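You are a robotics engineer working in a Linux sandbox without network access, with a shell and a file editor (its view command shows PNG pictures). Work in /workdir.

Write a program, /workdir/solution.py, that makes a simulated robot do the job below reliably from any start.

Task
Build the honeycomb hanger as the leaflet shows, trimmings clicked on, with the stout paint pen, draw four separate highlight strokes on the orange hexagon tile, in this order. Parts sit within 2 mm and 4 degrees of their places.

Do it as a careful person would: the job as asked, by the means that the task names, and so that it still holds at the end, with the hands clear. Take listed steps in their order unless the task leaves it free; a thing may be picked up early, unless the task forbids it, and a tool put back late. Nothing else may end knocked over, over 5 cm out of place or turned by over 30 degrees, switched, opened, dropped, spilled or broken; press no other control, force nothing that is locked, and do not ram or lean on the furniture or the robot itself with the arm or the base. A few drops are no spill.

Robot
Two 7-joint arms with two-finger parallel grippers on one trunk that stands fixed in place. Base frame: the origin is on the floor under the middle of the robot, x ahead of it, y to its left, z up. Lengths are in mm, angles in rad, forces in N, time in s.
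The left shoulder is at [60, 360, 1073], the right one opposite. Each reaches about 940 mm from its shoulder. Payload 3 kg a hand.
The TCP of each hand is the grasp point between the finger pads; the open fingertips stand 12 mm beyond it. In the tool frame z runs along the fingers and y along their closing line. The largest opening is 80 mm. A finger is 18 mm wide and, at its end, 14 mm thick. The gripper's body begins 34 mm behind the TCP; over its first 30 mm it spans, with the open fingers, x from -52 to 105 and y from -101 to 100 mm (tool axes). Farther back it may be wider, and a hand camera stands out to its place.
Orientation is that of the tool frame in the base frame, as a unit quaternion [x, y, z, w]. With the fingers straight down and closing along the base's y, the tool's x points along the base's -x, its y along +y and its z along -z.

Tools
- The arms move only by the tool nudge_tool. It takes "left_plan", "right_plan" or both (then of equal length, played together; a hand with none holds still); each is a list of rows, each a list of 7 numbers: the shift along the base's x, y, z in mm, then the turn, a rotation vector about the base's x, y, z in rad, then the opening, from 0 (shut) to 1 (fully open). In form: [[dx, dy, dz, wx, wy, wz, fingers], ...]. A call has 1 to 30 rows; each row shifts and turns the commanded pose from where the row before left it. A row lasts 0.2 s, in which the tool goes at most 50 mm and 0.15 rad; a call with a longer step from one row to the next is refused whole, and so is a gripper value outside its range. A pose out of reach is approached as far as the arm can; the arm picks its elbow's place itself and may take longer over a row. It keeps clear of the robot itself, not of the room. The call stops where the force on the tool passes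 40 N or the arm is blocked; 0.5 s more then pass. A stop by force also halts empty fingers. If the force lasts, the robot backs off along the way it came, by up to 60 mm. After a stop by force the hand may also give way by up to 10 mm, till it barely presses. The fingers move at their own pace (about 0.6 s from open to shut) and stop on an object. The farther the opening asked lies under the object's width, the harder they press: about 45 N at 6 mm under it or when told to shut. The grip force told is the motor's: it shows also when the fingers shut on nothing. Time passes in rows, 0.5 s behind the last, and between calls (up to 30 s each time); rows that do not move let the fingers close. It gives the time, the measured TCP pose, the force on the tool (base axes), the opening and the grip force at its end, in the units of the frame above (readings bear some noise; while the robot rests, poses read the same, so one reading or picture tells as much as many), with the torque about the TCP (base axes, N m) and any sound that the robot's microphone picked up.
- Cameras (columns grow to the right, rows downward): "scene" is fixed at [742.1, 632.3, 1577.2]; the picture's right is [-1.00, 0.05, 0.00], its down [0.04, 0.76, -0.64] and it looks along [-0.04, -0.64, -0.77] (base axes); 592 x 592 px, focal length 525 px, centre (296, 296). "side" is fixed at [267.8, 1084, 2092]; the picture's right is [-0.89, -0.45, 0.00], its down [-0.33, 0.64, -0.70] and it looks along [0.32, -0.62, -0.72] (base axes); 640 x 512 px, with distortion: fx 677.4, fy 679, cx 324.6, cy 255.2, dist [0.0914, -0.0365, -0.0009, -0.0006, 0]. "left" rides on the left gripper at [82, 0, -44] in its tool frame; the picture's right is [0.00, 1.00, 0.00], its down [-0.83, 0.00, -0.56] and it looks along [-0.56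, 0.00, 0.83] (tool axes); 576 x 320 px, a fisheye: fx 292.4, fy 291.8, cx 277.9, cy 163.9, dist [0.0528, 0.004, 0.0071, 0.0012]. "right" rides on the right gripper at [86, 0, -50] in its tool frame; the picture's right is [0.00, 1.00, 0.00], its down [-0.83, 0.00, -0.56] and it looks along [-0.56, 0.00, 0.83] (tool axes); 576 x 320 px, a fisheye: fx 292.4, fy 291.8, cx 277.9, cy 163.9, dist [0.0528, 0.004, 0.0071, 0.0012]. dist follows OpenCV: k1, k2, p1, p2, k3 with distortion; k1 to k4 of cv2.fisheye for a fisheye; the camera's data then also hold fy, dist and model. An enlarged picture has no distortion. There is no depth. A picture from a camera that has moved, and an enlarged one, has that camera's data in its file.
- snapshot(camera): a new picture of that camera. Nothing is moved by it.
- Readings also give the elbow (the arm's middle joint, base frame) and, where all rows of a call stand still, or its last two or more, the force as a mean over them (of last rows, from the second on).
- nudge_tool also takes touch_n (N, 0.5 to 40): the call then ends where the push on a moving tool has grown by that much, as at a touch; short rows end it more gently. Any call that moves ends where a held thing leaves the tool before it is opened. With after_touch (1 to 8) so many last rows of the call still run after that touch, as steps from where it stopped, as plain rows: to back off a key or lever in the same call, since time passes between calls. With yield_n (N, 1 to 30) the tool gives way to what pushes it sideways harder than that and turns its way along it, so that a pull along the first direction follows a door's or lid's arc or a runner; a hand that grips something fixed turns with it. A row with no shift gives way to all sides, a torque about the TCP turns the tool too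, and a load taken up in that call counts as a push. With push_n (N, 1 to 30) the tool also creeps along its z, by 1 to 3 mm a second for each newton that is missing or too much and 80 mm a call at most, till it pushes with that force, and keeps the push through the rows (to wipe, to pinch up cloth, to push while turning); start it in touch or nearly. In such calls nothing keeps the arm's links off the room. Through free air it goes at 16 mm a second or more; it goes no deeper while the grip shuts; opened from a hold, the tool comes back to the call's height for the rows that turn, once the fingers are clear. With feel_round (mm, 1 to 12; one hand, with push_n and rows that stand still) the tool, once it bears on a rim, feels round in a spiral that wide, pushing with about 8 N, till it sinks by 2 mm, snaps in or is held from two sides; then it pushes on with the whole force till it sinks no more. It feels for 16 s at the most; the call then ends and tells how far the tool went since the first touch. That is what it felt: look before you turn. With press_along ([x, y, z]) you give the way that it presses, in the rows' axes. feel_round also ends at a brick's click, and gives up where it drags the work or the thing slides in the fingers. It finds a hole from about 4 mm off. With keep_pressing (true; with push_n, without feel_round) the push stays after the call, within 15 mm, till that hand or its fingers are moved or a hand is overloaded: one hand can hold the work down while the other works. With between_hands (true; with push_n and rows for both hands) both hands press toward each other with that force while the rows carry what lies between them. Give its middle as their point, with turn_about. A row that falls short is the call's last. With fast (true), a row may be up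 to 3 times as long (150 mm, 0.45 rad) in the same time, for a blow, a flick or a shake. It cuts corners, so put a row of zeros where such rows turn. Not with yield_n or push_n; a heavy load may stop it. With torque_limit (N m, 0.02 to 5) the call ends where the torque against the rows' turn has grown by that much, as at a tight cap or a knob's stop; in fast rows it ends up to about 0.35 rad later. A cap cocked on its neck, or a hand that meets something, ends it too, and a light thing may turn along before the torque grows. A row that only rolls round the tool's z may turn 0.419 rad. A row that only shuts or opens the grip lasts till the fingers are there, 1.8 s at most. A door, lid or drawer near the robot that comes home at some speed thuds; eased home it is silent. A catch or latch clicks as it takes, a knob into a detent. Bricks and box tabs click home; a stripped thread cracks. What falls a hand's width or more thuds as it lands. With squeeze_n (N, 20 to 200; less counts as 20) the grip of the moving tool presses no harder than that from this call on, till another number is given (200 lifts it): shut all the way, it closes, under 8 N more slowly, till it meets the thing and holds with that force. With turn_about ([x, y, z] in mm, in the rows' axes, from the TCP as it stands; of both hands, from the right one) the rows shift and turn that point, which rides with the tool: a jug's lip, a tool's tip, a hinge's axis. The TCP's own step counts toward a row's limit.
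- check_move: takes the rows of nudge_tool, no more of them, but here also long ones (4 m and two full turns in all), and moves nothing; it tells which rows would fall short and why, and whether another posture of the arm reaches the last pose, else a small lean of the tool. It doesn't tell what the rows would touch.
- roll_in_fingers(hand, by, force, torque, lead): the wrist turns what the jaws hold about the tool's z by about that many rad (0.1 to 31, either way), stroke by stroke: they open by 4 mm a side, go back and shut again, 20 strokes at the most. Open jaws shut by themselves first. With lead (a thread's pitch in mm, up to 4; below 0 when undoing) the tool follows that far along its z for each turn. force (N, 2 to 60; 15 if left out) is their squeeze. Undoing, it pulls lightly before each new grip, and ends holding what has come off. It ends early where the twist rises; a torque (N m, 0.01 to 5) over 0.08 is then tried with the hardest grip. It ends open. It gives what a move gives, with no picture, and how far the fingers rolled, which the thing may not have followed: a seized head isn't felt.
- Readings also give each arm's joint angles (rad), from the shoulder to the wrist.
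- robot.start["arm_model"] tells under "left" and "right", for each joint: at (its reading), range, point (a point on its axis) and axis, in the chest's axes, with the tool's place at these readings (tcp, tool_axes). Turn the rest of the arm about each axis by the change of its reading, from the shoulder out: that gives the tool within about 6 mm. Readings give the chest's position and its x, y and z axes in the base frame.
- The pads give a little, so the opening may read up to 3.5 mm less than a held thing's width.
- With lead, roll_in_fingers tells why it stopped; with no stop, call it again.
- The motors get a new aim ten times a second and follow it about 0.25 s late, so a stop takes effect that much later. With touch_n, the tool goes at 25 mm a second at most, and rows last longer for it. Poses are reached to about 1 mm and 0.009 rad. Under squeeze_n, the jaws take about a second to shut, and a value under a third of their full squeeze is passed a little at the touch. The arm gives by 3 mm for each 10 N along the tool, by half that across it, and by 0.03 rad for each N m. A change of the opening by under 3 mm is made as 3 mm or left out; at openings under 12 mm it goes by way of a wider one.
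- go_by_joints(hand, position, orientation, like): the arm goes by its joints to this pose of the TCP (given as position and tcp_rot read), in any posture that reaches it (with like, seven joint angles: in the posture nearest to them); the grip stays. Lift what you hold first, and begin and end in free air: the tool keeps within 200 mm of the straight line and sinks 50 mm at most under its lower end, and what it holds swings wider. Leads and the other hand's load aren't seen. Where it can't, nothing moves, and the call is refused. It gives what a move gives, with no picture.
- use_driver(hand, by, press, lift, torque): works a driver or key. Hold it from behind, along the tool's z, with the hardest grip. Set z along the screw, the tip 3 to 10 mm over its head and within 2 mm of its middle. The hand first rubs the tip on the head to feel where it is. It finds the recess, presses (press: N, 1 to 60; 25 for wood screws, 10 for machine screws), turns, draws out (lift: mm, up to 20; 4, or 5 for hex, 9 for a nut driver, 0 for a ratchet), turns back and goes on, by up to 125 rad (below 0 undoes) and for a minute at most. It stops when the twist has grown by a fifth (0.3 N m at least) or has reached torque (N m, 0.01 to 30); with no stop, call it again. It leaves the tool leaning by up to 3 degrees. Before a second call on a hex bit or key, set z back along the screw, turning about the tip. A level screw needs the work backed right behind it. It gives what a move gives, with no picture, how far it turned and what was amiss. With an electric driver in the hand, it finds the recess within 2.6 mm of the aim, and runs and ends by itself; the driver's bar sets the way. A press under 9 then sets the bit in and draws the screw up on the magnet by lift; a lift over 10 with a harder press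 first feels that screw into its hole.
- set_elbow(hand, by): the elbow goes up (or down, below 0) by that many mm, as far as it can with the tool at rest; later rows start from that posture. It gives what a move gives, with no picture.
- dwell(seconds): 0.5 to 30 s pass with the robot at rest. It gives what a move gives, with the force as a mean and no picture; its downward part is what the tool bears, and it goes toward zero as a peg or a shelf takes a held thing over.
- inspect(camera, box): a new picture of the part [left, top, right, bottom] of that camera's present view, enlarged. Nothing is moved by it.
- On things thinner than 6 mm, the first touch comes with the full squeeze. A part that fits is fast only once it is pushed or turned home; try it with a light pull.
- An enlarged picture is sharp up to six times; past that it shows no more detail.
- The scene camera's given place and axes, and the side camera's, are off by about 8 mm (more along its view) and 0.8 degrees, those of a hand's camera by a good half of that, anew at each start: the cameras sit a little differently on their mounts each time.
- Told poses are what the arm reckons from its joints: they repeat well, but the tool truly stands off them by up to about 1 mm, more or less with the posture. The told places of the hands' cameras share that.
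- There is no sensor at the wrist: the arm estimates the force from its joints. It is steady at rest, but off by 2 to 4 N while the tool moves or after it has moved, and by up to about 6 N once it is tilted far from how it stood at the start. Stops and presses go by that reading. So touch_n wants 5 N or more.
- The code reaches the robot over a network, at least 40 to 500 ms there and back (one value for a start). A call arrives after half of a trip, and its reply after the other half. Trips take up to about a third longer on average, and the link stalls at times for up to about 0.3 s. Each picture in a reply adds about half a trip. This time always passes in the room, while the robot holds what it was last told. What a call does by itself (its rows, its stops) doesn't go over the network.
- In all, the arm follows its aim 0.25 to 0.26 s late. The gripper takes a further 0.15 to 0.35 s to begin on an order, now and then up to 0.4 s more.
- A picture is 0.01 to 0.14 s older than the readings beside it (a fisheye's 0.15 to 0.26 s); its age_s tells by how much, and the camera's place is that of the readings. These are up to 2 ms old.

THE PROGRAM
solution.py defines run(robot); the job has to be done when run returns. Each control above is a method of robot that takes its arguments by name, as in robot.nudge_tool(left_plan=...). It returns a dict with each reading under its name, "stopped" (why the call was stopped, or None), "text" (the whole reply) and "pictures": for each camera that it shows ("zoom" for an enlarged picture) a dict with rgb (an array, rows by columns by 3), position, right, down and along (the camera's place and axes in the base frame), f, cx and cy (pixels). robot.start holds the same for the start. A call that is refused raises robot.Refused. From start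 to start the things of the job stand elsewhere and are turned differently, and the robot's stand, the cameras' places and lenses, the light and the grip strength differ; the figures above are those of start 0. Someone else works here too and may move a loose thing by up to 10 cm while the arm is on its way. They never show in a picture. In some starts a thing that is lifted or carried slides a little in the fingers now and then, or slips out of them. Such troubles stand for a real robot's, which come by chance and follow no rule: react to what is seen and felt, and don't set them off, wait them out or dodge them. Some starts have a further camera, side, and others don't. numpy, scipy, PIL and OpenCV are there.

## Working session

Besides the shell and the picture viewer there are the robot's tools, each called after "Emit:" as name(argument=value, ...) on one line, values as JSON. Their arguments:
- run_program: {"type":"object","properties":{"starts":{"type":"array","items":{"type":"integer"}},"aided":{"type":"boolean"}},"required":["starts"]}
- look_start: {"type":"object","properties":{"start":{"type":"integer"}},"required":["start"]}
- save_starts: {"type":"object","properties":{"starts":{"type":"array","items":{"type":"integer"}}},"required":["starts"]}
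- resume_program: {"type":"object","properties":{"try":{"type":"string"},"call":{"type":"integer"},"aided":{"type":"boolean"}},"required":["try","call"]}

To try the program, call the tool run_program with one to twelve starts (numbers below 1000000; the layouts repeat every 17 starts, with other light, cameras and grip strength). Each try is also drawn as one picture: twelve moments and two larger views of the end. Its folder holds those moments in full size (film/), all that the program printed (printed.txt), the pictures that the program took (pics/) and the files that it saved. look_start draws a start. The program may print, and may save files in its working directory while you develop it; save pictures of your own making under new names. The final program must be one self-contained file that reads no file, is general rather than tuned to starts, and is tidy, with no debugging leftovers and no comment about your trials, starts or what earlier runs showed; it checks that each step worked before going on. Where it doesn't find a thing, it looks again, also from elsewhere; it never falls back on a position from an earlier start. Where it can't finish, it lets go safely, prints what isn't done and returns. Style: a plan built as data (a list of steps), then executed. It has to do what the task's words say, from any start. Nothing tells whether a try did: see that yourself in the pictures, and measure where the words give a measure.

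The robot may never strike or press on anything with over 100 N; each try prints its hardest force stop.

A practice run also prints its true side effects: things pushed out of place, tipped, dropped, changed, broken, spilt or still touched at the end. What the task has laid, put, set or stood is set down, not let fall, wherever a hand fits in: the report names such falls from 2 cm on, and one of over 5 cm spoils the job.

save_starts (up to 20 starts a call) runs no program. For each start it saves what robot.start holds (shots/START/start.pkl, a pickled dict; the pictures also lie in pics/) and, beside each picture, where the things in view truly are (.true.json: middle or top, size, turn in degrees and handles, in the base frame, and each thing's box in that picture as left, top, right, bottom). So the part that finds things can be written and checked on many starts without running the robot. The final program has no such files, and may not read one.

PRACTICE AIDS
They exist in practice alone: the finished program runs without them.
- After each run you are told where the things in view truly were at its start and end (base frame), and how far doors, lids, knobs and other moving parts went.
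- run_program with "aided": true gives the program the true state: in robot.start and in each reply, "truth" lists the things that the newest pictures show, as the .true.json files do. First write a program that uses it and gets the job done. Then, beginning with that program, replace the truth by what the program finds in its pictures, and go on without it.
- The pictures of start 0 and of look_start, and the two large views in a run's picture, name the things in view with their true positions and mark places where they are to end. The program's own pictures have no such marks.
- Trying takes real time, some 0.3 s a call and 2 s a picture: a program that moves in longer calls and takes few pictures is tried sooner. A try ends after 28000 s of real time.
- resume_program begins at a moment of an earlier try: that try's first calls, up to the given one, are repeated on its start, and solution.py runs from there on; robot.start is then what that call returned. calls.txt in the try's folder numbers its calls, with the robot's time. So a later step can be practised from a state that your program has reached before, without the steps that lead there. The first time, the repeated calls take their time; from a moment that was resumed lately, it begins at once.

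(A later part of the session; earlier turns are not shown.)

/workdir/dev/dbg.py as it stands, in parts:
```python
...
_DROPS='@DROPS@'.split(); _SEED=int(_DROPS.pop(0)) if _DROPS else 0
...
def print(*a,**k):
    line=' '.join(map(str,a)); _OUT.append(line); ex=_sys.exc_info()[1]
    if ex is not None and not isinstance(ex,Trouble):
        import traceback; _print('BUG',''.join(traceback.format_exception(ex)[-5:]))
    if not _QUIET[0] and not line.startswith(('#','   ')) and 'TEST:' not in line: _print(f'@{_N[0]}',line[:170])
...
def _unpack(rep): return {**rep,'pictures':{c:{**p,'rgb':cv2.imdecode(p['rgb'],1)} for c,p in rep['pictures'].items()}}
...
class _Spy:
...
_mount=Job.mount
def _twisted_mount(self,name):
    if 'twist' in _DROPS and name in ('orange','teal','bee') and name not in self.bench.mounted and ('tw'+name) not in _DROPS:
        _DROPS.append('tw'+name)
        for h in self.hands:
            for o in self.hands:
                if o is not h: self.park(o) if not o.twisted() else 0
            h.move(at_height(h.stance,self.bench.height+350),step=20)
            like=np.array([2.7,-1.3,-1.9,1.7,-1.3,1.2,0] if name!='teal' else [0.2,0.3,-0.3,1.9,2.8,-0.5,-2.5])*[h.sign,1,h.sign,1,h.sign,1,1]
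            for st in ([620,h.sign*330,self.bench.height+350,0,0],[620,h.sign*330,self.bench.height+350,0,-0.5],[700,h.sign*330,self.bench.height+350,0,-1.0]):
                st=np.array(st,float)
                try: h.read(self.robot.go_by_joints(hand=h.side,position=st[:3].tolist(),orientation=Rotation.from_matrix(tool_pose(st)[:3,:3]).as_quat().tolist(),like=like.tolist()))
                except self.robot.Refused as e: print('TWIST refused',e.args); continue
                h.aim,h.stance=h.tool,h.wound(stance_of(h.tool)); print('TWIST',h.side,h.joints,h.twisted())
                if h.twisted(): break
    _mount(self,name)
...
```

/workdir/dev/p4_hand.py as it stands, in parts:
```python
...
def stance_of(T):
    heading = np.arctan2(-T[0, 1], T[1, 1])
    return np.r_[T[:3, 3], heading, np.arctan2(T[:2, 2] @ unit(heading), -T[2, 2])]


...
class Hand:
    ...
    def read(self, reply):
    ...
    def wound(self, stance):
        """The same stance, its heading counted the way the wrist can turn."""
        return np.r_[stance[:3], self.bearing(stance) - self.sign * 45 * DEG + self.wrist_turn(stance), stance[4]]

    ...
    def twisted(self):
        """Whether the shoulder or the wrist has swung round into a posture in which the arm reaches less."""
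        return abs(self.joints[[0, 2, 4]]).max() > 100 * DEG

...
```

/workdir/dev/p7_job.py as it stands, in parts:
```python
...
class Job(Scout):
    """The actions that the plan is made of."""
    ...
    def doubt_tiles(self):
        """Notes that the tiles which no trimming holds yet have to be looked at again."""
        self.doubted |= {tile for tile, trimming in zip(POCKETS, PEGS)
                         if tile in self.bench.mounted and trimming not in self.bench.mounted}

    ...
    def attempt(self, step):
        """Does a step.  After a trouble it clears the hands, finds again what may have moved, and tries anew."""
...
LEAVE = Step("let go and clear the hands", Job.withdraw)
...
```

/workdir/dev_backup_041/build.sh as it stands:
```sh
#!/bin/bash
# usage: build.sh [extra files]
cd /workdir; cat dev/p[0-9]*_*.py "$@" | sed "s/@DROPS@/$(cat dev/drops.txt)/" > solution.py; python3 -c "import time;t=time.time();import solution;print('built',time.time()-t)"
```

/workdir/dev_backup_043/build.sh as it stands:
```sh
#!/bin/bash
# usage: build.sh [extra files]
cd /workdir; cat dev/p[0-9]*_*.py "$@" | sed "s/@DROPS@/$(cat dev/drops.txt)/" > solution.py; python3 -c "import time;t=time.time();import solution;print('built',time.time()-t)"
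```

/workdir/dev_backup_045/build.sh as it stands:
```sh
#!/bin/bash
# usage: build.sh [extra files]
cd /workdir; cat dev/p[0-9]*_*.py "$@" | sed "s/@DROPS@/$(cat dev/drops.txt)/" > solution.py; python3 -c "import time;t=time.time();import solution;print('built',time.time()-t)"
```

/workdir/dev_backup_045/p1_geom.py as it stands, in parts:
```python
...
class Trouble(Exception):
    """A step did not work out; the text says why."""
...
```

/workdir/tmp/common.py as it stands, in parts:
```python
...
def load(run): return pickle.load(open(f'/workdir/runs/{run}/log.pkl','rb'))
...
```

```bash
cd /workdir; python3 - <<'E'
import pickle,numpy as np
np.set_printoptions(precision=2,suppress=True,linewidth=200)
T=pickle.load(open('runs/048_start3014/tape.pkl','rb')); print(len(T))
for k in range(640,len(T)):
    if T[k][0]=='nudge_tool' and 'left_plan' in T[k][1]:
        r=T[k][2]; print(k,np.array(r['left_position']).round(),np.array(r['left_joint angles']),'reach' in r['text'])
E
grep -n "TWIST\|JOINTS" runs/049_start3001/debug.txt | cut -c1-200; cat runs/049_start3001/printed.txt | grep -v "^ \|BUG\|Refused\|^$" | cut -c1-200 | head -40
```

```text
679
640 [ 560.  290. 1090.] [-0.3  -0.16  0.42  2.19  0.07  1.1   0.08] False
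643 [762. 256. 822.] [-0.33  0.94  0.53  1.45 -0.12  0.92 -1.74] False
645 [765. 257. 788.] [-0.31  1.01  0.52  1.4  -0.12  0.9  -1.76] False
646 [765. 258. 756.] [-0.3   1.07  0.5   1.37 -0.13  0.87 -1.77] False
648 [765. 258. 756.] [-0.3   1.07  0.5   1.38 -0.13  0.85 -1.77] False
649 [760. 251. 790.] [ 0.18  0.85 -0.11  1.58 -2.24  0.06 -0.73] False
650 [760. 250. 756.] [ 0.13  0.92 -0.05  1.55 -2.31  0.11 -0.69] False
651 [760. 250. 756.] [ 0.14  0.92 -0.05  1.55 -2.3   0.11 -0.69] False
652 [759. 250. 819.] [ 0.22  0.79 -0.17  1.62 -2.15  0.02 -0.8 ] False
654 [759. 250. 915.] [ 0.71  0.8  -0.84  1.66 -1.79 -0.34 -0.87] False
655 [761. 250. 914.] [ 0.81  1.07 -0.9   1.19 -2.84 -0.57  0.73] True
656 [760. 250. 914.] [ 0.81  1.07 -0.91  1.19 -2.84 -0.57  0.74] True
657 [760. 250. 915.] [ 0.81  1.07 -0.91  1.19 -2.84 -0.57  0.74] True
658 [760. 250. 916.] [ 0.82  1.07 -0.91  1.2  -2.84 -0.57  0.74] True
659 [760. 250. 916.] [ 0.82  1.07 -0.91  1.2  -2.84 -0.57  0.74] True
660 [758. 250. 916.] [ 0.82  1.07 -0.92  1.2  -2.84 -0.58  0.75] True
661 [758. 250. 918.] [ 0.83  1.07 -0.93  1.21 -2.83 -0.57  0.76] True
662 [758. 250. 917.] [ 0.83  1.07 -0.93  1.21 -2.83 -0.57  0.76] True
663 [758. 250. 917.] [ 0.83  1.07 -0.93  1.21 -2.83 -0.57  0.76] True
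664 [756. 250. 918.] [ 0.84  1.07 -0.94  1.21 -2.83 -0.58  0.77] True
665 [756. 250. 918.] [ 0.84  1.07 -0.94  1.21 -2.83 -0.58  0.77] True
666 [756. 249. 919.] [ 0.85  1.08 -0.95  1.21 -2.83 -0.57  0.79] True
667 [756. 249. 919.] [ 0.85  1.08 -0.95  1.21 -2.83 -0.57  0.79] True
668 [756. 249. 919.] [ 0.85  1.08 -0.95  1.21 -2.83 -0.57  0.79] True
669 [754. 250. 920.] [ 0.86  1.07 -0.95  1.23 -2.83 -0.57  0.79] True
670 [752. 251. 922.] [ 0.87  1.07 -0.96  1.23 -2.83 -0.57  0.8 ] True
671 [750. 251. 922.] [ 0.87  1.06 -0.96  1.25 -2.83 -0.57  0.8 ] True
672 [748. 252. 924.] [ 0.88  1.06 -0.97  1.25 -2.83 -0.57  0.81] True
673 [746. 252. 925.] [ 0.89  1.06 -0.97  1.27 -2.83 -0.57  0.8 ] True
674 [745. 253. 926.] [ 0.89  1.06 -0.98  1.27 -2.83 -0.57  0.81] True
675 [743. 253. 927.] [ 0.9   1.06 -0.99  1.28 -2.83 -0.58  0.82] True
676 [741. 254. 928.] [ 0.9   1.05 -0.99  1.29 -2.83 -0.57  0.81] True
677 [739. 254. 929.] [ 0.91  1.05 -0.99  1.29 -2.83 -0.58  0.82] True
678 [737. 254. 930.] [ 0.92  1.03 -0.99  1.32 -2.83 -0.56  0.82] True
32:@JOINTS left [620.0, 330.0, 1090.0020078394748] -> [620.3, 329.7, 1089.9] [1.927, -1.171, -1.297, 1.894, -1.103, 1.686, 0.761] None
33:TWIST left [ 1.93 -1.17 -1.3   1.89 -1.1   1.69  0.76] True
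35:@JOINTS right [620.0, -330.0, 1090.0020078394748] -> [620.3, -329.5, 1089.9] [-1.721, -0.817, 1.435, 1.929, 0.817, 1.422, -0.506] None
36:TWIST right [-1.72 -0.82  1.44  1.93  0.82  1.42 -0.51] False
37:@JOINTS right [620.0, -330.0, 1090.0020078394748] -> [620.4, -330.0, 1090.0] [-2.194, -0.792, 1.81, 1.44, 0.583, 1.957, -0.391] None
38:TWIST right [-2.19 -0.79  1.81  1.44  0.58  1.96 -0.39] True
40:@JOINTS right [620.0, -300.0, 1090.0020078394748] -> [620.2, -300.2, 1089.9] [-0.188, 0.031, 0.297, 1.983, -0.005, 1.126, 0.113] None
43:@JOINTS left [620.0, 300.0, 1090.0020078394748] -> [620.2, 299.9, 1089.5] [0.246, 0.033, -0.141, 1.979, 0.002, 1.129, 0.105] None
84:@JOINTS left [620.0, 330.0, 1090.332595782264] -> [620.3, 330.4, 1090.5] [-1.702, -0.717, 1.466, 1.939, 0.73, 1.361, -0.449] None
85:TWIST left [-1.7  -0.72  1.47  1.94  0.73  1.36 -0.45] False
86:@JOINTS left [620.0, 330.0, 1090.332595782264] -> [620.5, 330.3, 1090.3] [0.897, 0.688, -1.197, 1.447, 0.485, 1.911, -0.323] None
87:TWIST left [ 0.9   0.69 -1.2   1.45  0.48  1.91 -0.32] False
88:TWIST refused ('it found no way there; nothing moved',)
91:@JOINTS right [620.0, -330.0, 1090.332595782264] -> [619.9, -329.7, 1090.8] [-1.089, 0.065, 1.162, 1.984, -0.061, 1.134, 0.099] None
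92:TWIST right [-1.09  0.07  1.16  1.98 -0.06  1.13  0.1 ] False
93:@JOINTS right [620.0, -330.0, 1090.332595782264] -> [620.0, -329.9, 1090.2] [-0.391, 0.417, 0.545, 1.473, -0.134, 1.806, 0.169] None
94:TWIST right [-0.39  0.42  0.55  1.47 -0.13  1.81  0.17] False
95:TWIST refused ('it found no way there; nothing moved',)
131:@JOINTS left [620.0, 300.0, 1090.0545063375753] -> [619.9, 299.9, 1089.4] [0.283, 0.033, -0.178, 1.979, 0.005, 1.129, 0.101] None
192:@JOINTS left [620.0, 330.0, 1090.6369227157638] -> [620.2, 329.9, 1090.5] [1.925, -1.173, -1.295, 1.894, -1.103, 1.686, 0.757] None
193:TWIST left [ 1.93 -1.17 -1.29  1.89 -1.1   1.69  0.76] True
195:@JOINTS right [620.0, -330.0, 1090.6369227157638] -> [619.6, -330.0, 1090.4] [-1.721, -0.817, 1.433, 1.929, 0.819, 1.426, -0.504] None
196:TWIST right [-1.72 -0.82  1.43  1.93  0.82  1.43 -0.5 ] False
197:@JOINTS right [620.0, -330.0, 1090.6369227157638] -> [619.7, -330.2, 1090.8] [-2.197, -0.792, 1.81, 1.438, 0.585, 1.962, -0.393] None
198:TWIST right [-2.2  -0.79  1.81  1.44  0.58  1.96 -0.39] True
200:@JOINTS right [620.0, -300.0, 1090.6369227157638] -> [619.8, -300.2, 1090.5] [-0.11, 0.03, 0.218, 1.981, -0.005, 1.127, 0.11] None
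203:@JOINTS left [620.0, 300.0, 1090.6369227157638] -> [620.0, 300.5, 1090.3] [0.22, 0.031, -0.115, 1.979, 0.003, 1.129, 0.103] None
@37 @JOINTS left [620.0, 330.0, 1090.0020078394748] -> [620.3, 329.7, 1089.9] [1.927, -1.171, -1.297, 1.894, -1.103, 1.686, 0.761] None
@37 TWIST left [ 1.93 -1.17 -1.3   1.89 -1.1   1.69  0.76] True
@39 @JOINTS right [620.0, -330.0, 1090.0020078394748] -> [620.3, -329.5, 1089.9] [-1.721, -0.817, 1.435, 1.929, 0.817, 1.422, -0.506] None
@39 TWIST right [-1.72 -0.82  1.44  1.93  0.82  1.42 -0.51] False
@40 @JOINTS right [620.0, -330.0, 1090.0020078394748] -> [620.4, -330.0, 1090.0] [-2.194, -0.792, 1.81, 1.44, 0.583, 1.957, -0.391] None
@40 TWIST right [-2.19 -0.79  1.81  1.44  0.58  1.96 -0.39] True
@42 @JOINTS right [620.0, -300.0, 1090.0020078394748] -> [620.2, -300.2, 1089.9] [-0.188, 0.031, 0.297, 1.983, -0.005, 1.126, 0.113] None
@45 @JOINTS left [620.0, 300.0, 1090.0020078394748] -> [620.2, 299.9, 1089.5] [0.246, 0.033, -0.141, 1.979, 0.002, 1.129, 0.105] None
@84 @JOINTS left [620.0, 330.0, 1090.332595782264] -> [620.3, 330.4, 1090.5] [-1.702, -0.717, 1.466, 1.939, 0.73, 1.361, -0.449] None
@84 TWIST left [-1.7  -0.72  1.47  1.94  0.73  1.36 -0.45] False
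@85 @JOINTS left [620.0, 330.0, 1090.332595782264] -> [620.5, 330.3, 1090.3] [0.897, 0.688, -1.197, 1.447, 0.485, 1.911, -0.323] None
@85 TWIST left [ 0.9   0.69 -1.2   1.45  0.48  1.91 -0.32] False
@85 TWIST refused ('it found no way there; nothing moved',)
@88 @JOINTS right [620.0, -330.0, 1090.332595782264] -> [619.9, -329.7, 1090.8] [-1.089, 0.065, 1.162, 1.984, -0.061, 1.134, 0.099] None
@88 TWIST right [-1.09  0.07  1.16  1.98 -0.06  1.13  0.1 ] False
@89 @JOINTS right [620.0, -330.0, 1090.332595782264] -> [620.0, -329.9, 1090.2] [-0.391, 0.417, 0.545, 1.473, -0.134, 1.806, 0.169] None
@89 TWIST right [-0.39  0.42  0.55  1.47 -0.13  1.81  0.17] False
@89 TWIST refused ('it found no way there; nothing moved',)
@123 @JOINTS left [620.0, 300.0, 1090.0545063375753] -> [619.9, 299.9, 1089.4] [0.283, 0.033, -0.178, 1.979, 0.005, 1.129, 0.101] None
@182 @JOINTS left [620.0, 330.0, 1090.6369227157638] -> [620.2, 329.9, 1090.5] [1.925, -1.173, -1.295, 1.894, -1.103, 1.686, 0.757] None
@182 TWIST left [ 1.93 -1.17 -1.29  1.89 -1.1   1.69  0.76] True
@184 @JOINTS right [620.0, -330.0, 1090.6369227157638] -> [619.6, -330.0, 1090.4] [-1.721, -0.817, 1.433, 1.929, 0.819, 1.426, -0.504] None
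@184 TWIST right [-1.72 -0.82  1.43  1.93  0.82  1.43 -0.5 ] False
@185 @JOINTS right [620.0, -330.0, 1090.6369227157638] -> [619.7, -330.2, 1090.8] [-2.197, -0.792, 1.81, 1.438, 0.585, 1.962, -0.393] None
@185 TWIST right [-2.2  -0.79  1.81  1.44  0.58  1.96 -0.39] True
@187 @JOINTS right [620.0, -300.0, 1090.6369227157638] -> [619.8, -300.2, 1090.5] [-0.11, 0.03, 0.218, 1.981, -0.005, 1.127, 0.11] None
@190 @JOINTS left [620.0, 300.0, 1090.6369227157638] -> [620.0, 300.5, 1090.3] [0.22, 0.031, -0.115, 1.979, 0.003, 1.129, 0.103] None
@369 done
```

```bash
cd /workdir; cat > dev/x_untwist.py <<'E'

def run(robot):
    tape=_pk.load(open('/workdir/runs/048_start3014/tape.pkl','rb'))
    spy=_Spy.__new__(_Spy); spy.r=robot; spy.start=_unpack(tape[0][2]); spy.Refused=robot.Refused; spy.old=[]
    job=Job(spy)
    for h in job.hands:
        h.read(robot.start); h.aim=h.tool; h.stance=h.wound(stance_of(h.tool)); h.opening=h.gap/80
        print('before',h.side,h.joints,h.stance,h.twisted())
    job.attempt(LEAVE)
    for h in job.hands: print('after',h.side,h.joints,h.stance,h.twisted())
    _print('\n'.join(_OUT))
E
: > dev/drops.txt; dev/build.sh dev/dbg.py dev/x_untwist.py; sed -n '670,682p' runs/048_start3014/calls.txt | cut -c1-100
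```

```text
built 1.251025676727295
670 1135.5 s nudge_tool
671 1136.7 s nudge_tool
672 1137.8 s nudge_tool
673 1138.9 s nudge_tool
674 1139.8 s nudge_tool
675 1141.1 s nudge_tool
676 1142.0 s nudge_tool
677 1143.1 s nudge_tool
678 1144.1 s nudge_tool
```

Emit:
resume_program(try="048_start3014", call=660, aided=true)

```text
start 3014: the program ran to its end; ended at 1134 s after 3 calls; force stops 0; side effects: none; picture: runs/050_start3014/film.png
truly, at the start (base frame, mm): honeycomb frame middle [821.0, -96.0, 753.0], turned -94.0 degrees; teal hexagon tile middle [703.0, -341.0, 747.0], turned -89.0 degrees; orange hexagon tile middle [774.0, 299.0, 747.0], turned 7.0 degrees; white hexagon tile middle [789.0, 80.0, 747.0], turned -27.0 degrees; red bead middle [858.0, 155.0, 747.0], turned -45.0 degrees; small sunflower middle [642.0, -170.0, 747.0], turned -40.0 degrees; gingham bow middle [650.0, -83.0, 748.0], turned 139.0 degrees; resin bee middle [631.0, 44.0, 747.0], turned -144.0 degrees; stout paint pen middle [866.0, -356.0, 811.0], turned -128.0 degrees
truly, at the end (base frame, mm): honeycomb frame middle [704.0, -79.0, 753.0], turned -160.0 degrees; teal hexagon tile middle [753.0, -41.0, 753.0], turned -40.0 degrees; orange hexagon tile middle [678.0, -34.0, 758.0], turned -136.0 degrees; white hexagon tile middle [642.0, -81.0, 753.0], turned -40.0 degrees; red bead middle [766.0, 250.0, 747.0], turned 4.0 degrees; small sunflower middle [652.0, -435.0, 747.0], turned 27.0 degrees; gingham bow middle [618.0, 33.0, 748.0], turned 139.0 degrees; resin bee middle [867.0, -241.0, 747.0], turned 152.0 degrees; stout paint pen middle [717.0, -338.0, 812.0], turned -124.0 degrees; pen stand middle [716.0, -338.0, 763.0], turned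 -139.0 degrees
@0 before left [ 0.82  1.07 -0.92  1.2  -2.84 -0.58  0.75] [758.3  249.7  916.4   -2.66  -0.77] True
@0 before right [ 0.23 -0.48 -0.31  2.59 -0.17  1.02  0.04] [ 449.3 -399.8 1049.8   -0.     0. ] False
@2 @JOINTS left [620.0, 300.0, 1090.0] -> [619.6, 300.3, 1090.2] [0.206, 0.031, -0.101, 1.981, 0.002, 1.131, 0.105] None
@3 after left [ 0.09 -0.46 -0.18  2.59 -0.1   1.01 -0.02] [ 450.  400. 1050.    0.    0.] False
@3 after right [ 0.23 -0.48 -0.31  2.59 -0.17  1.02  0.04] [ 449.3 -399.8 1049.8   -0.     0. ] False
before left [ 0.82  1.07 -0.92  1.2  -2.84 -0.58  0.75] [758.3  249.7  916.4   -2.66  -0.77] True
before right [ 0.23 -0.48 -0.31  2.59 -0.17  1.02  0.04] [ 449.3 -399.8 1049.8   -0.     0. ] False
#1 t1126 untwist<park<withdraw l 9r  -> [758.7 250.  918.4] [-152.4  -44.3] gap 28.4 0 F [2.7 1.  0.1]  left hand out of reach, approached as far as the arm can: row 1 (row 1: joint 5, 6 at its end (1 is at the shoulder); short by 17.0 mm and 0.0 rad)
@JOINTS left [620.0, 300.0, 1090.0] -> [619.6, 300.3, 1090.2] [0.206, 0.031, -0.101, 1.981, 0.002, 1.131, 0.105] None
#3 t1134 park<withdraw<attempt l 7r  -> [ 451.2  398.9 1049.7] [-0.  0.] gap 28.4 0 F [ 0.1  1.  -0.3]  
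after left [ 0.09 -0.46 -0.18  2.59 -0.1   1.01 -0.02] [ 450.  400. 1050.    0.    0.] False
after right [ 0.23 -0.48 -0.31  2.59 -0.17  1.02  0.04] [ 449.3 -399.8 1049.8   -0.     0. ] False
```

```bash
cd /workdir; python3 - <<'E'
p='dev/dbg.py'; s=open(p).read()
s=s.replace("""    _mount(self,name)
for _k""","""    if 'doubt' in _DROPS and name=='sunflower':
        _DROPS.remove('doubt'); self.doubt_tiles(); self.lost.add('frame'); raise Trouble('forced doubt '+str(self.doubted))
    _mount(self,name)
for _k""")
open(p,'w').write(s)
E
echo "5 teal bee doubt pen" > dev/drops.txt; dev/build.sh dev/dbg.py
```

```text
built 0.7735598087310791
```

Emit:
run_program(starts=[3002,3003,3004,3005], aided=true)

```text
start 3002: the program ran to its end; ended at 754 s after 408 calls; force stops 0; side effects: none; picture: runs/051_start3002/film.png
truly, at the start (base frame, mm): honeycomb frame middle [714.0, -55.0, 753.0], turned 123.0 degrees; teal hexagon tile middle [652.0, -351.0, 747.0], turned -162.0 degrees; orange hexagon tile middle [816.0, 357.0, 747.0], turned -153.0 degrees; white hexagon tile middle [793.0, 202.0, 747.0], turned -105.0 degrees; red bead middle [690.0, 213.0, 747.0], turned 160.0 degrees; small sunflower middle [791.0, -305.0, 747.0], turned 104.0 degrees; gingham bow middle [897.0, -88.0, 748.0], turned -17.0 degrees; resin bee middle [677.0, 164.0, 747.0], turned 169.0 degrees; stout paint pen middle [792.0, -377.0, 811.0], turned -95.0 degrees; pen stand middle [791.0, -378.0, 763.0], turned -95.0 degrees
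truly, at the end (base frame, mm): honeycomb frame middle [650.0, -11.0, 753.0], turned 123.0 degrees; teal hexagon tile middle [699.0, -50.0, 753.0], turned -177.0 degrees; orange hexagon tile middle [694.0, 18.0, 753.0], turned 123.0 degrees; white hexagon tile middle [635.0, 48.0, 753.0], turned -117.0 degrees; red bead middle [676.0, 5.0, 767.0], turned 164.0 degrees; small sunflower middle [634.0, 49.0, 768.0], turned 121.0 degrees; gingham bow middle [639.0, -19.0, 768.0], turned 123.0 degrees; resin bee middle [698.0, -51.0, 768.0], turned 123.0 degrees; stout paint pen middle [793.0, -377.0, 812.0], turned 166.0 degrees; pen stand middle [791.0, -378.0, 763.0], turned -94.0 degrees
truly, parts that move: top drawer tower drawer slides from 0 (shut) to 304 (open) mm: 0 at the start, 0 to 0 on the way, 0 at the end
@81 lay the teal tile into the frame: the right hand lost its hold
@83 the teal tile fell
@145 click the sunflower on: forced doubt {'white', 'teal'}
@204 click the bee on: the left hand lost its hold
@206 the bee fell
@303 draw stroke 1: the right hand lost its hold
@305 the pen fell
@342 @JOINTS right [620.0, -300.0, 1090.6375605565156] -> [619.3, -300.3, 1090.5] [-0.065, 0.031, 0.173, 1.979, -0.007, 1.133, 0.11] None
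@408 done

start 3003: the program ran to its end; ended at 704 s after 430 calls; force stops 0; side effects: none; picture: runs/051_start3003/film.png
truly, at the start (base frame, mm): honeycomb frame middle [826.0, 153.0, 753.0], turned -2.0 degrees; teal hexagon tile middle [644.0, -283.0, 747.0], turned 54.0 degrees; orange hexagon tile middle [703.0, 447.0, 747.0], turned -77.0 degrees; white hexagon tile middle [634.0, 100.0, 747.0], turned 72.0 degrees; red bead middle [665.0, 204.0, 747.0], turned -89.0 degrees; small sunflower middle [747.0, 17.0, 747.0], turned 17.0 degrees; gingham bow middle [867.0, -160.0, 748.0], turned 80.0 degrees; resin bee middle [803.0, 300.0, 747.0], turned 95.0 degrees; stout paint pen middle [859.0, -332.0, 811.0], turned -68.0 degrees
truly, at the end (base frame, mm): honeycomb frame middle [686.0, -24.0, 753.0], turned -2.0 degrees; teal hexagon tile middle [627.0, -41.0, 753.0], turned 58.0 degrees; orange hexagon tile middle [685.0, -77.0, 753.0], turned -2.0 degrees; white hexagon tile middle [745.0, -46.0, 753.0], turned -2.0 degrees; red bead middle [685.0, -55.0, 767.0], turned -89.0 degrees; small sunflower middle [745.0, -45.0, 768.0], turned 34.0 degrees; gingham bow middle [687.0, -11.0, 768.0], turned -2.0 degrees; resin bee middle [627.0, -41.0, 768.0], turned -2.0 degrees; stout paint pen middle [859.0, -333.0, 812.0], turned 72.0 degrees
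@55 lay the orange tile into the frame: the left hand lost its hold
@56 the orange tile fell
@107 lay the teal tile into the frame: the right hand lost its hold
@109 the teal tile fell
@159 click the sunflower on: forced doubt {'white', 'teal'}
@207 click the bee on: the left hand lost its hold
@209 the bee fell
@292 draw stroke 1: the right hand lost its hold
@294 the pen fell
@308 draw stroke 1: the right hand lost its hold
@309 the pen fell
@323 draw stroke 1: the right hand lost its hold
@324 the pen fell
@338 draw stroke 1: the right hand lost its hold
@339 the pen fell
@430 done

start 3004: the program ran to its end; ended at 831 s after 413 calls; force stops 0; side effects: none; picture: runs/051_start3004/film.png
truly, at the start (base frame, mm): honeycomb frame middle [812.0, -81.0, 753.0], turned 14.0 degrees; teal hexagon tile middle [768.0, -273.0, 747.0], turned -173.0 degrees; orange hexagon tile middle [823.0, 304.0, 747.0], turned 94.0 degrees; white hexagon tile middle [805.0, 198.0, 747.0], turned -50.0 degrees; red bead middle [587.0, -93.0, 747.0], turned 28.0 degrees; small sunflower middle [607.0, -159.0, 747.0], turned 164.0 degrees; gingham bow middle [659.0, 147.0, 748.0], turned -93.0 degrees; resin bee middle [610.0, 236.0, 747.0], turned -117.0 degrees; stout paint pen middle [828.0, -373.0, 811.0], turned -55.0 degrees; pen stand middle [827.0, -374.0, 763.0], turned -55.0 degrees
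truly, at the end (base frame, mm): honeycomb frame middle [694.0, -2.0, 753.0], turned 14.0 degrees; teal hexagon tile middle [641.0, -35.0, 753.0], turned 134.0 degrees; orange hexagon tile middle [707.0, -53.0, 753.0], turned 14.0 degrees; white hexagon tile middle [755.0, -5.0, 753.0], turned -46.0 degrees; red bead middle [701.0, -31.0, 767.0], turned 22.0 degrees; small sunflower middle [755.0, -5.0, 768.0], turned 158.0 degrees; gingham bow middle [690.0, 12.0, 768.0], turned 14.0 degrees; resin bee middle [641.0, -35.0, 768.0], turned 14.0 degrees; stout paint pen middle [829.0, -373.0, 812.0], turned -110.0 degrees
@81 lay the teal tile into the frame: the right hand lost its hold
@83 the teal tile fell
@127 click the sunflower on: forced doubt {'white', 'teal'}
@175 click the bee on: the left hand lost its hold
@177 the bee fell
@187 click the bee on: the fingers do not get down to the frame
@227 @JOINTS left [620.0, 300.0, 1091.0385501096903] -> [620.2, 299.7, 1091.2] [0.169, 0.035, -0.063, 1.97, 0.0, 1.141, 0.106] None
@308 draw stroke 1: the right hand lost its hold
@310 the pen fell
@413 done

start 3005: the program ran to its end; ended at 712 s after 328 calls; force stops 0; side effects: none; picture: runs/051_start3005/film.png
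truly, at the start (base frame, mm): honeycomb frame middle [742.0, 99.0, 753.0], turned -157.0 degrees; teal hexagon tile middle [884.0, -133.0, 747.0], turned 80.0 degrees; orange hexagon tile middle [772.0, 361.0, 747.0], turned 2.0 degrees; white hexagon tile middle [661.0, 413.0, 747.0], turned -1.0 degrees; red bead middle [665.0, 279.0, 747.0], turned 123.0 degrees; small sunflower middle [673.0, -347.0, 747.0], turned 15.0 degrees; gingham bow middle [733.0, -123.0, 748.0], turned 79.0 degrees; resin bee middle [804.0, 261.0, 747.0], turned -51.0 degrees; stout paint pen middle [764.0, -249.0, 811.0], turned -80.0 degrees; pen stand middle [763.0, -250.0, 763.0], turned -80.0 degrees
truly, at the end (base frame, mm): honeycomb frame middle [658.0, 2.0, 753.0], turned -157.0 degrees; teal hexagon tile middle [705.0, 42.0, 753.0], turned 143.0 degrees; orange hexagon tile middle [637.0, 51.0, 753.0], turned -157.0 degrees; white hexagon tile middle [596.0, -3.0, 753.0], turned -37.0 degrees; red bead middle [646.0, 31.0, 767.0], turned 126.0 degrees; small sunflower middle [596.0, -3.0, 768.0], turned 22.0 degrees; gingham bow middle [663.0, -10.0, 768.0], turned -157.0 degrees; resin bee middle [705.0, 43.0, 768.0], turned -157.0 degrees; stout paint pen middle [833.0, 25.0, 748.0], turned 172.0 degrees
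@112 lay the teal tile into the frame: the left hand lost its hold
@114 the teal tile fell
@169 click the sunflower on: forced doubt {'teal', 'white'}
@216 click the bee on: the left hand lost its hold
@218 the bee fell
@289 draw stroke 1: the right hand lost its hold
@291 the pen fell
@297 PUSH pen right [ 862.81 -105.93  758.46] h15 t20 by [-21.22  79.21]
@309 draw stroke 1: the fallen pen could not be picked up
@313 draw stroke 1: the fallen pen could not be picked up
@318 draw stroke 1: the fallen pen could not be picked up
@322 draw stroke 1: the fallen pen could not be picked up
@327 draw stroke 1: the fallen pen could not be picked up
@328 not done: draw stroke 1; draw stroke 2; draw stroke 3; draw stroke 4; put the pen back; put the pen stand back
```

```bash
cd /workdir; awk -F'[# ]' '{n=$2+0} n>=286 && n<=372 || /^[^#]/ && seen {print} n>=286{seen=1} n>372{exit}' runs/051_start3003/debug.txt | cut -c1-230
```

```text
#286 t467 take<fetch_pen<draw r 9r {'touch_n': 10} -> [ 858.  -331.6  855.1] [ 2.3 15.3] gap 28.9 0 F [-0.1 -0.3 -0.9]  
#287 L104 sight<take<fetch_pen r pen q0.93 n0 [ 858.4 -331.9  749.3] yaw22.2 lean0.0 d0.5 err(fwd,left,up) [-0.59  0.14  0.29] 0.0 0.1s
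#288 t469 grip<take<fetch_pen r 5r  -> [ 858.  -331.6  855.1] [ 2.3 15.3] gap 15.2 44 F [-0.1 -0.3 -0.9]  
#289 L105 measure_load<take_up<_slide_up r pen q0.93 n0 [ 858.3 -331.1  749.2] yaw22.2 lean0.3 d0.8 err(fwd,left,up) [-0.71  0.93  0.24] 0.0 0.0s
#290 t471 fetch_pen<draw<attempt r 7r  -> [ 858.5 -331.8  906.3] [ 2.3 15.3] gap 15.2 43 F [ 0.  -1.  -1.6]  
#291 L106 measure_load<check_pen<fetch_pen r pen q0.87 n0 [ 859.  -331.2  800.5] yaw22.2 lean0.4 d0.2 err(fwd,left,up) [-1.    0.82  0.45] 0.0 0.1s
#292 t474 carry<fetch_pen<draw r 11r  -> [ 727.4 -180.3  903.1] [56.8 15.1] gap 29.3 0 F [ 0.1 -0.7  0. ] TEST: the held thing left the tool 
draw stroke 1: the right hand lost its hold
#293 t476 settle_grip<gone<clear_hands r 3r  -> [ 728.5 -181.   903.3] [56.8 15.1] gap 0.0 31 F [ 0.1  0.2 -0.7]  
#294 t477 settle_grip<gone<clear_hands r 3r  -> [ 728.5 -181.   903.3] [56.8 15.1] gap 0.0 31 F [ 0.   0.1 -0.6]  
the pen fell
#295 t479 grip<clear_hands<attempt r 5r  -> [ 728.5 -181.   903.3] [56.8 15.1] gap 28.9 0 F [ 0.1  0.1 -0.6]  
#296 t479 clear_hands<attempt<run r 1r  -> [ 727.6 -180.8  915.6] [56.8 14.9] gap 28.9 0 F [ 0.6 -0.5 -0.7]  
#297 t482 travel<overlook<search r 10r  -> [ 621.3 -150.2 1090.5] [ 0.1 -0.2] gap 79.8 0 F [-0.4 -0.6 -1.1]  
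#299 L108 sight_stowed_pen<pick_out_stray<search r pen q0.04 n0 [ 860.4 -334.1  749.6] yaw22.2 lean0.4 d2.5 err(fwd,left,up) [268.3  -49.61  11.64] 0.0 0.1s
#300 L109 FALLEN pick_out_stray<search<attempt r pen at [ 585. -271.  740.] mid [ 590.3 -285.8  748.1] yaw-138 lean90 true ([592.0, -285.0, 748.0], -138.0, 90, [738.0, 758.0]) 3.5s
#301 t492 travel<take<pick_up_pen r 24r  -> [ 566.9 -259.7  821.9] [131.8 -44. ] gap 28.5 0 F [-2.  -1.2 -1.3]  
#302 L110 sight<take<pick_up_pen r pen q0.92 n0 [ 633.2 -331.7  746.8] yaw-138.2 lean89.3 d1.5 err(fwd,left,up) [-62.27   0.45   8.82] 0.0 0.1s
#303 t493 take<pick_up_pen<return_pen r 1r  -> [ 568.1 -259.4  789.1] [132.3 -43.9] gap 28.5 0 F [-2.  -2.3 -2.6]  
#304 t495 take<pick_up_pen<return_pen r 9r {'touch_n': 10} -> [ 568.4 -260.1  759.1] [132.2 -43.8] gap 28.5 0 F [-0.5 -0.6 -0.7]  
#305 L111 sight<take<pick_up_pen r pen q0.94 n0 [ 633.2 -331.5  748.2] yaw-138.3 lean89.8 d0.6 err(fwd,left,up) [-62.11   0.78  10.19] 0.0 0.1s
#306 t497 grip<take<pick_up_pen r 5r  -> [ 568.5 -260.1  759.3] [132.2 -43.8] gap 14.1 43 F [-0.4 -0.5 -0.5]  
#307 L112 measure_load<take_up<_slide_up r pen q0.94 n0 [ 633.6 -331.4  747.8] yaw-137.8 lean89.7 d0.4 err(fwd,left,up) [-62.95  -0.36   9.83] 0.0 0.1s
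#308 t499 carry<return_pen<draw r 26r  -> [ 603.5 -274.6  808. ] [115.5 -32.2] gap 0.0 34 F [-1.5 -0.1 -2.2] the held thing left the tool; the commanded pose is now the  
draw stroke 1: the right hand lost its hold
#309 t500 settle_grip<gone<clear_hands r 3r  -> [ 603.5 -274.6  807.9] [115.5 -32.2] gap 0.0 34 F [-1.6 -0.6 -1.9]  
the pen fell
#310 t502 grip<clear_hands<attempt r 5r  -> [ 603.5 -274.6  807.9] [115.5 -32.2] gap 28.9 0 F [-1.6 -0.6 -1.9]  
#311 t504 clear_hands<attempt<run r 8r  -> [ 603.6 -274.7  914.9] [115.5 -32.4] gap 28.9 0 F [-1.1 -1.1 -3.1]  
#312 t509 travel<overlook<search r 20r  -> [ 619.8 -150.3 1089.9] [-0.  0.] gap 79.8 0 F [-0.7 -0.7 -1.5]  
#314 L114 sight_stowed_pen<pick_out_stray<search r pen q0.04 n0 [ 860.5 -334.2  749.6] yaw22.2 lean0.2 d2.6 err(fwd,left,up) [262.49 -50.17  12.63] 0.0 0.1s
#315 L115 FALLEN pick_out_stray<search<attempt r pen at [ 591. -274.  740.] mid [ 596.6 -284.1  747.9] yaw-145 lean90 true ([598.0, -284.0, 748.0], -144.0, 90, [737.0, 758.0]) 3.3s
#316 t518 travel<take<pick_up_pen r 22r  -> [ 576.3 -256.1  822.1] [125.2 -44.1] gap 28.9 0 F [-1.3 -0.6 -1.5]  
#317 L116 sight<take<pick_up_pen r pen q0.93 n0 [ 633.5 -334.5  746.8] yaw-144.6 lean89.4 d1.4 err(fwd,left,up) [-61.77   0.1    9.8 ] 0.0 0.1s
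#318 t519 take<pick_up_pen<return_pen r 1r  -> [ 577.6 -255.9  789.9] [125.2 -43.9] gap 28.9 0 F [-1.4 -2.9 -1.3]  
#319 t521 take<pick_up_pen<return_pen r 9r {'touch_n': 10} -> [ 577.9 -255.5  759.2] [125.1 -43.8] gap 28.9 0 F [-2.4 -1.1 -1.6]  
#320 L117 sight<take<pick_up_pen r pen q0.92 n0 [ 633.7 -334.5  747.8] yaw-144.7 lean89.7 d0.3 err(fwd,left,up) [-61.84  -0.06  10.83] 0.0 0.1s
#321 t523 grip<take<pick_up_pen r 5r  -> [ 577.9 -255.6  759.3] [125.1 -43.8] gap 14.1 44 F [-2.3 -1.1 -1.6]  
#322 L118 measure_load<take_up<_slide_up r pen q0.95 n0 [ 633.4 -334.9  747.6] yaw-145.0 lean89.5 d0.4 err(fwd,left,up) [-61.96   0.32  10.61] 0.0 0.0s
#323 t525 carry<return_pen<draw r 25r  -> [ 626.5 -277.7  814.8] [102.5 -27.3] gap 0.0 34 F [-1.3 -0.1 -0.8] the held thing left the tool; the commanded pose is now the  
draw stroke 1: the right hand lost its hold
#324 t526 settle_grip<gone<clear_hands r 3r  -> [ 626.5 -277.5  814.8] [102.5 -27.3] gap 0.0 34 F [-1.5 -0.4 -0.7]  
the pen fell
#325 t528 grip<clear_hands<attempt r 5r  -> [ 626.5 -277.5  814.8] [102.5 -27.3] gap 28.9 0 F [-1.6 -0.3 -0.7]  
#326 t530 clear_hands<attempt<run r 7r  -> [ 625.9 -278.4  914.9] [102.5 -27.2] gap 28.9 0 F [-1.2 -1.2 -3.9]  
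#327 t534 travel<overlook<search r 18r  -> [ 559.7 -290.5 1089. ] [-0.2 -0. ] gap 80.2 0 F [-0.4  0.4  0.3]  
#329 L120 sight_stowed_pen<pick_out_stray<search r pen q0.04 n0 [ 858.  -333.1  749.5] yaw22.2 lean0.3 d0.5 err(fwd,left,up) [242.11 -38.14  12.49] 0.0 0.1s
#330 L121 FALLEN pick_out_stray<search<attempt r pen at [ 621. -300.  740.] mid [ 615.1 -294.7  748.4] yaw-158 lean91 true ([616.0, -294.0, 748.0], -158.0, 90, [737.0, 758.0]) 5.4s
#331 t546 travel<take<pick_up_pen r 22r  -> [ 602.7 -263.4  822.2] [112.1 -43.9] gap 29.3 0 F [-3.5 -1.6 -1.6]  
#332 L122 sight<take<pick_up_pen r pen q0.93 n0 [ 639.1 -352.   747.7] yaw-157.4 lean89.5 d1.6 err(fwd,left,up) [-62.42   0.41  10.66] 0.0 0.1s
#333 t547 take<pick_up_pen<return_pen r 1r  -> [ 602.6 -263.2  788.8] [112.6 -44.3] gap 29.3 0 F [-1.4 -1.8 -2.2]  
#334 t549 take<pick_up_pen<return_pen r 9r {'touch_n': 10} -> [ 602.4 -262.4  758.7] [112.6 -44.3] gap 29.3 0 F [-1.3 -1.5 -1.3]  
#335 L123 sight<take<pick_up_pen r pen q0.91 n0 [ 639.4 -351.9  748.1] yaw-157.4 lean89.8 d0.6 err(fwd,left,up) [-62.44   0.57  11.12] 0.0 0.1s
#336 t551 grip<take<pick_up_pen r 5r  -> [ 602.3 -262.5  758.6] [112.5 -44.2] gap 14.1 43 F [-1.3 -1.5 -1.3]  
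#337 L124 measure_load<take_up<_slide_up r pen q0.95 n0 [ 639.6 -351.8  748. ] yaw-157.0 lean89.6 d0.3 err(fwd,left,up) [-62.48   0.34  10.98] 0.0 0.1s
#338 t554 carry<return_pen<draw r 25r  -> [ 710.4 -311.8  845.2] [63.2 -4.4] gap 0.0 31 F [-3.1 -1.4 -0.2] the held thing left the tool; the commanded pose is now the  heard: thud
draw stroke 1: the right hand lost its hold
#339 t556 settle_grip<gone<clear_hands r 3r  -> [ 710.1 -312.1  845. ] [63.2 -4.4] gap 0.0 31 F [-2.8 -1.4 -0.2]  
the pen fell
#340 t558 grip<clear_hands<attempt r 5r  -> [ 710.1 -312.1  845.1] [63.2 -4.4] gap 28.9 0 F [-2.8 -1.3 -0.2]  
#341 t559 clear_hands<attempt<run r 5r  -> [ 710.1 -312.2  915.1] [63.2 -4.4] gap 28.9 0 F [-0.4 -0.2 -1.9]  
#342 t562 travel<overlook<search r 12r  -> [ 719.9 -260.3 1090.3] [ 0.1 -0.1] gap 79.8 0 F [-1.1 -0.4 -0.8]  
#344 L126 sight_stowed_pen<pick_out_stray<search r pen q0.14 n0 [ 848.8 -328.5  749.9] yaw22.2 lean1.5 d10.5 err(fwd,left,up) [158.77   6.16  11.87] 0.0 0.1s
#345 L127 FALLEN pick_out_stray<search<attempt r pen at [ 690. -342.  740.] mid [ 688.6 -335.   748. ] yaw162 lean90 true ([690.0, -335.0, 748.0], 162.0, 90, [738.0, 757.0]) 5.7s
#346 t572 travel<take<pick_up_pen r 16r  -> [ 700.1 -302.   822.7] [ 72. -44.] gap 28.9 0 F [-1.6 -1.4 -1.8]  
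#347 L128 sight<take<pick_up_pen r pen q0.93 n0 [ 670.6 -394.5  747.1] yaw162.2 lean89.4 d1.3 err(fwd,left,up) [-62.55   0.13   9.09] 0.0 0.2s
#348 t573 take<pick_up_pen<return_pen r 1r  -> [ 700.3 -301.4  789.4] [ 71.9 -44. ] gap 28.9 0 F [-3.  -1.2 -1.5]  
#349 t576 take<pick_up_pen<return_pen r 9r {'touch_n': 10} -> [ 699.9 -302.5  758.6] [ 72.1 -44. ] gap 28.9 0 F [-1.5  0.3 -2.1]  
#350 L129 sight<take<pick_up_pen r pen q0.93 n0 [ 670.5 -394.1  748. ] yaw162.1 lean89.9 d0.6 err(fwd,left,up) [-62.24   0.39  10.05] 0.0 0.1s
#351 t578 grip<take<pick_up_pen r 5r  -> [ 699.9 -302.5  758.7] [ 72.1 -44. ] gap 14.1 44 F [-1.8  0.3 -1.6]  
#352 L130 measure_load<take_up<_slide_up r pen q0.95 n0 [ 670.5 -394.1  747.7] yaw162.1 lean89.8 d0.1 err(fwd,left,up) [-62.21   0.39   9.68] 0.0 0.1s
#353 t582 carry<return_pen<draw r 20r  -> [ 847.6 -333.1  909.6] [ 2.4 46.1] gap 14.1 43 F [-0.8  0.  -1.7]  
#354 L131 measure_load<return_pen<draw r pen q0.85 n0 [ 858.9 -332.5  813.4] yaw92.5 lean0.4 d0.3 err(fwd,left,up) [-0.08  0.53 -0.6 ] 0.0 0.1s
#355 L132 sight<return_pen<draw r stand q0.98 n0 [ 858.5 -331.4  739.9] yaw22.1 lean0.1 d1.6 err(fwd,left,up) [-0.46  1.66 -0.06] 0.1 0.2s
#356 t585 approach<_approach<return_pen r 9r  -> [ 847.8 -331.9  890. ] [ 2.3 46.2] gap 14.1 44 F [-0.5 -1.2 -0.8]  
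#357 t586 approach<_approach<return_pen r 3r  -> [ 848.2 -331.   886.5] [ 2.4 45.5] gap 14.1 44 F [-0.2 -1.4  0.3]  
#358 t588 approach<_approach<return_pen r 3r  -> [ 847.4 -332.5  884.1] [ 2.3 45.5] gap 14.1 44 F [-1.1 -0.8  0. ]  
   approach miss [-0.36 -0.71 -0.11] [-0.06 -0.15] held [61.41 -0.02 74.9 ]
#359 t593 lower<return_pen<draw r 24r {'touch_n': 8} -> [ 847.6 -332.7  845. ] [ 2.3 45.9] gap 14.1 43 F [-0.6  1.3 -1.3] TOUCH 
#360 t595 grip<let_go<return_pen r 5r  -> [ 847.6 -332.7  845.1] [ 2.3 45.9] gap 28.9 0 F [-0.6  1.1 -1.7]  
#361 t597 let_go<return_pen<draw r 6r  -> [ 847.4 -332.3  910.1] [ 2.2 45.8] gap 28.9 0 F [-1.2 -0.4 -3.3]  
#362 L133 sight<return_pen<draw r pen q0.91 n0 [ 857.1 -331.7  749.5] yaw92.4 lean0.2 d1.7 err(fwd,left,up) [-0.81  1.3   0.46] 0.0 0.1s
#363 t598 travel<take<fetch_pen r 1r  -> [ 847.5 -332.6  914.4] [ 2.2 45.9] gap 28.9 0 F [-1.5 -1.1 -2.4]  
#364 t600 travel<take<fetch_pen r 8r  -> [ 857.1 -331.5  920. ] [12.3 14.8] gap 28.9 0 F [-0.6  0.  -0.6]  
#365 L134 sight<take<fetch_pen r pen q0.96 n0 [ 857.4 -332.5  749.7] yaw92.4 lean0.0 d0.8 err(fwd,left,up) [-0.51  0.63  0.73] 0.0 0.1s
#366 t601 take<fetch_pen<draw r 1r  -> [ 857.3 -333.3  885.4] [12.7 14.9] gap 28.9 0 F [-0.8  0.2 -0.7]  
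#367 t604 take<fetch_pen<draw r 9r {'touch_n': 10} -> [ 857.4 -332.6  855.9] [12.7 14.9] gap 28.9 0 F [-0.4 -2.3 -0.5]  
#368 L135 sight<take<fetch_pen r pen q0.96 n0 [ 857.7 -332.7  749.4] yaw92.4 lean0.1 d0.5 err(fwd,left,up) [-0.22  0.4   0.41] 0.0 0.1s
#369 t606 grip<take<fetch_pen r 5r  -> [ 857.4 -332.6  856. ] [12.7 14.9] gap 15.6 43 F [-0.4 -2.2 -0.4]  
#370 L136 measure_load<take_up<_slide_up r pen q0.98 n0 [ 857.8 -332.9  749.4] yaw92.4 lean0.2 d0.2 err(fwd,left,up) [-0.18  0.18  0.43] 0.0 0.0s
#371 t608 fetch_pen<draw<attempt r 7r  -> [ 857.  -332.7  906.6] [12.7 14.9] gap 15.6 43 F [-0.7 -1.1 -1.2]  
#372 L137 measure_load<check_pen<fetch_pen r pen q0.89 n0 [ 857.5 -332.8  800.1] yaw92.4 lean0.3 d0.2 err(fwd,left,up) [-0.43  0.29  0.06] 0.0 0.1s
```

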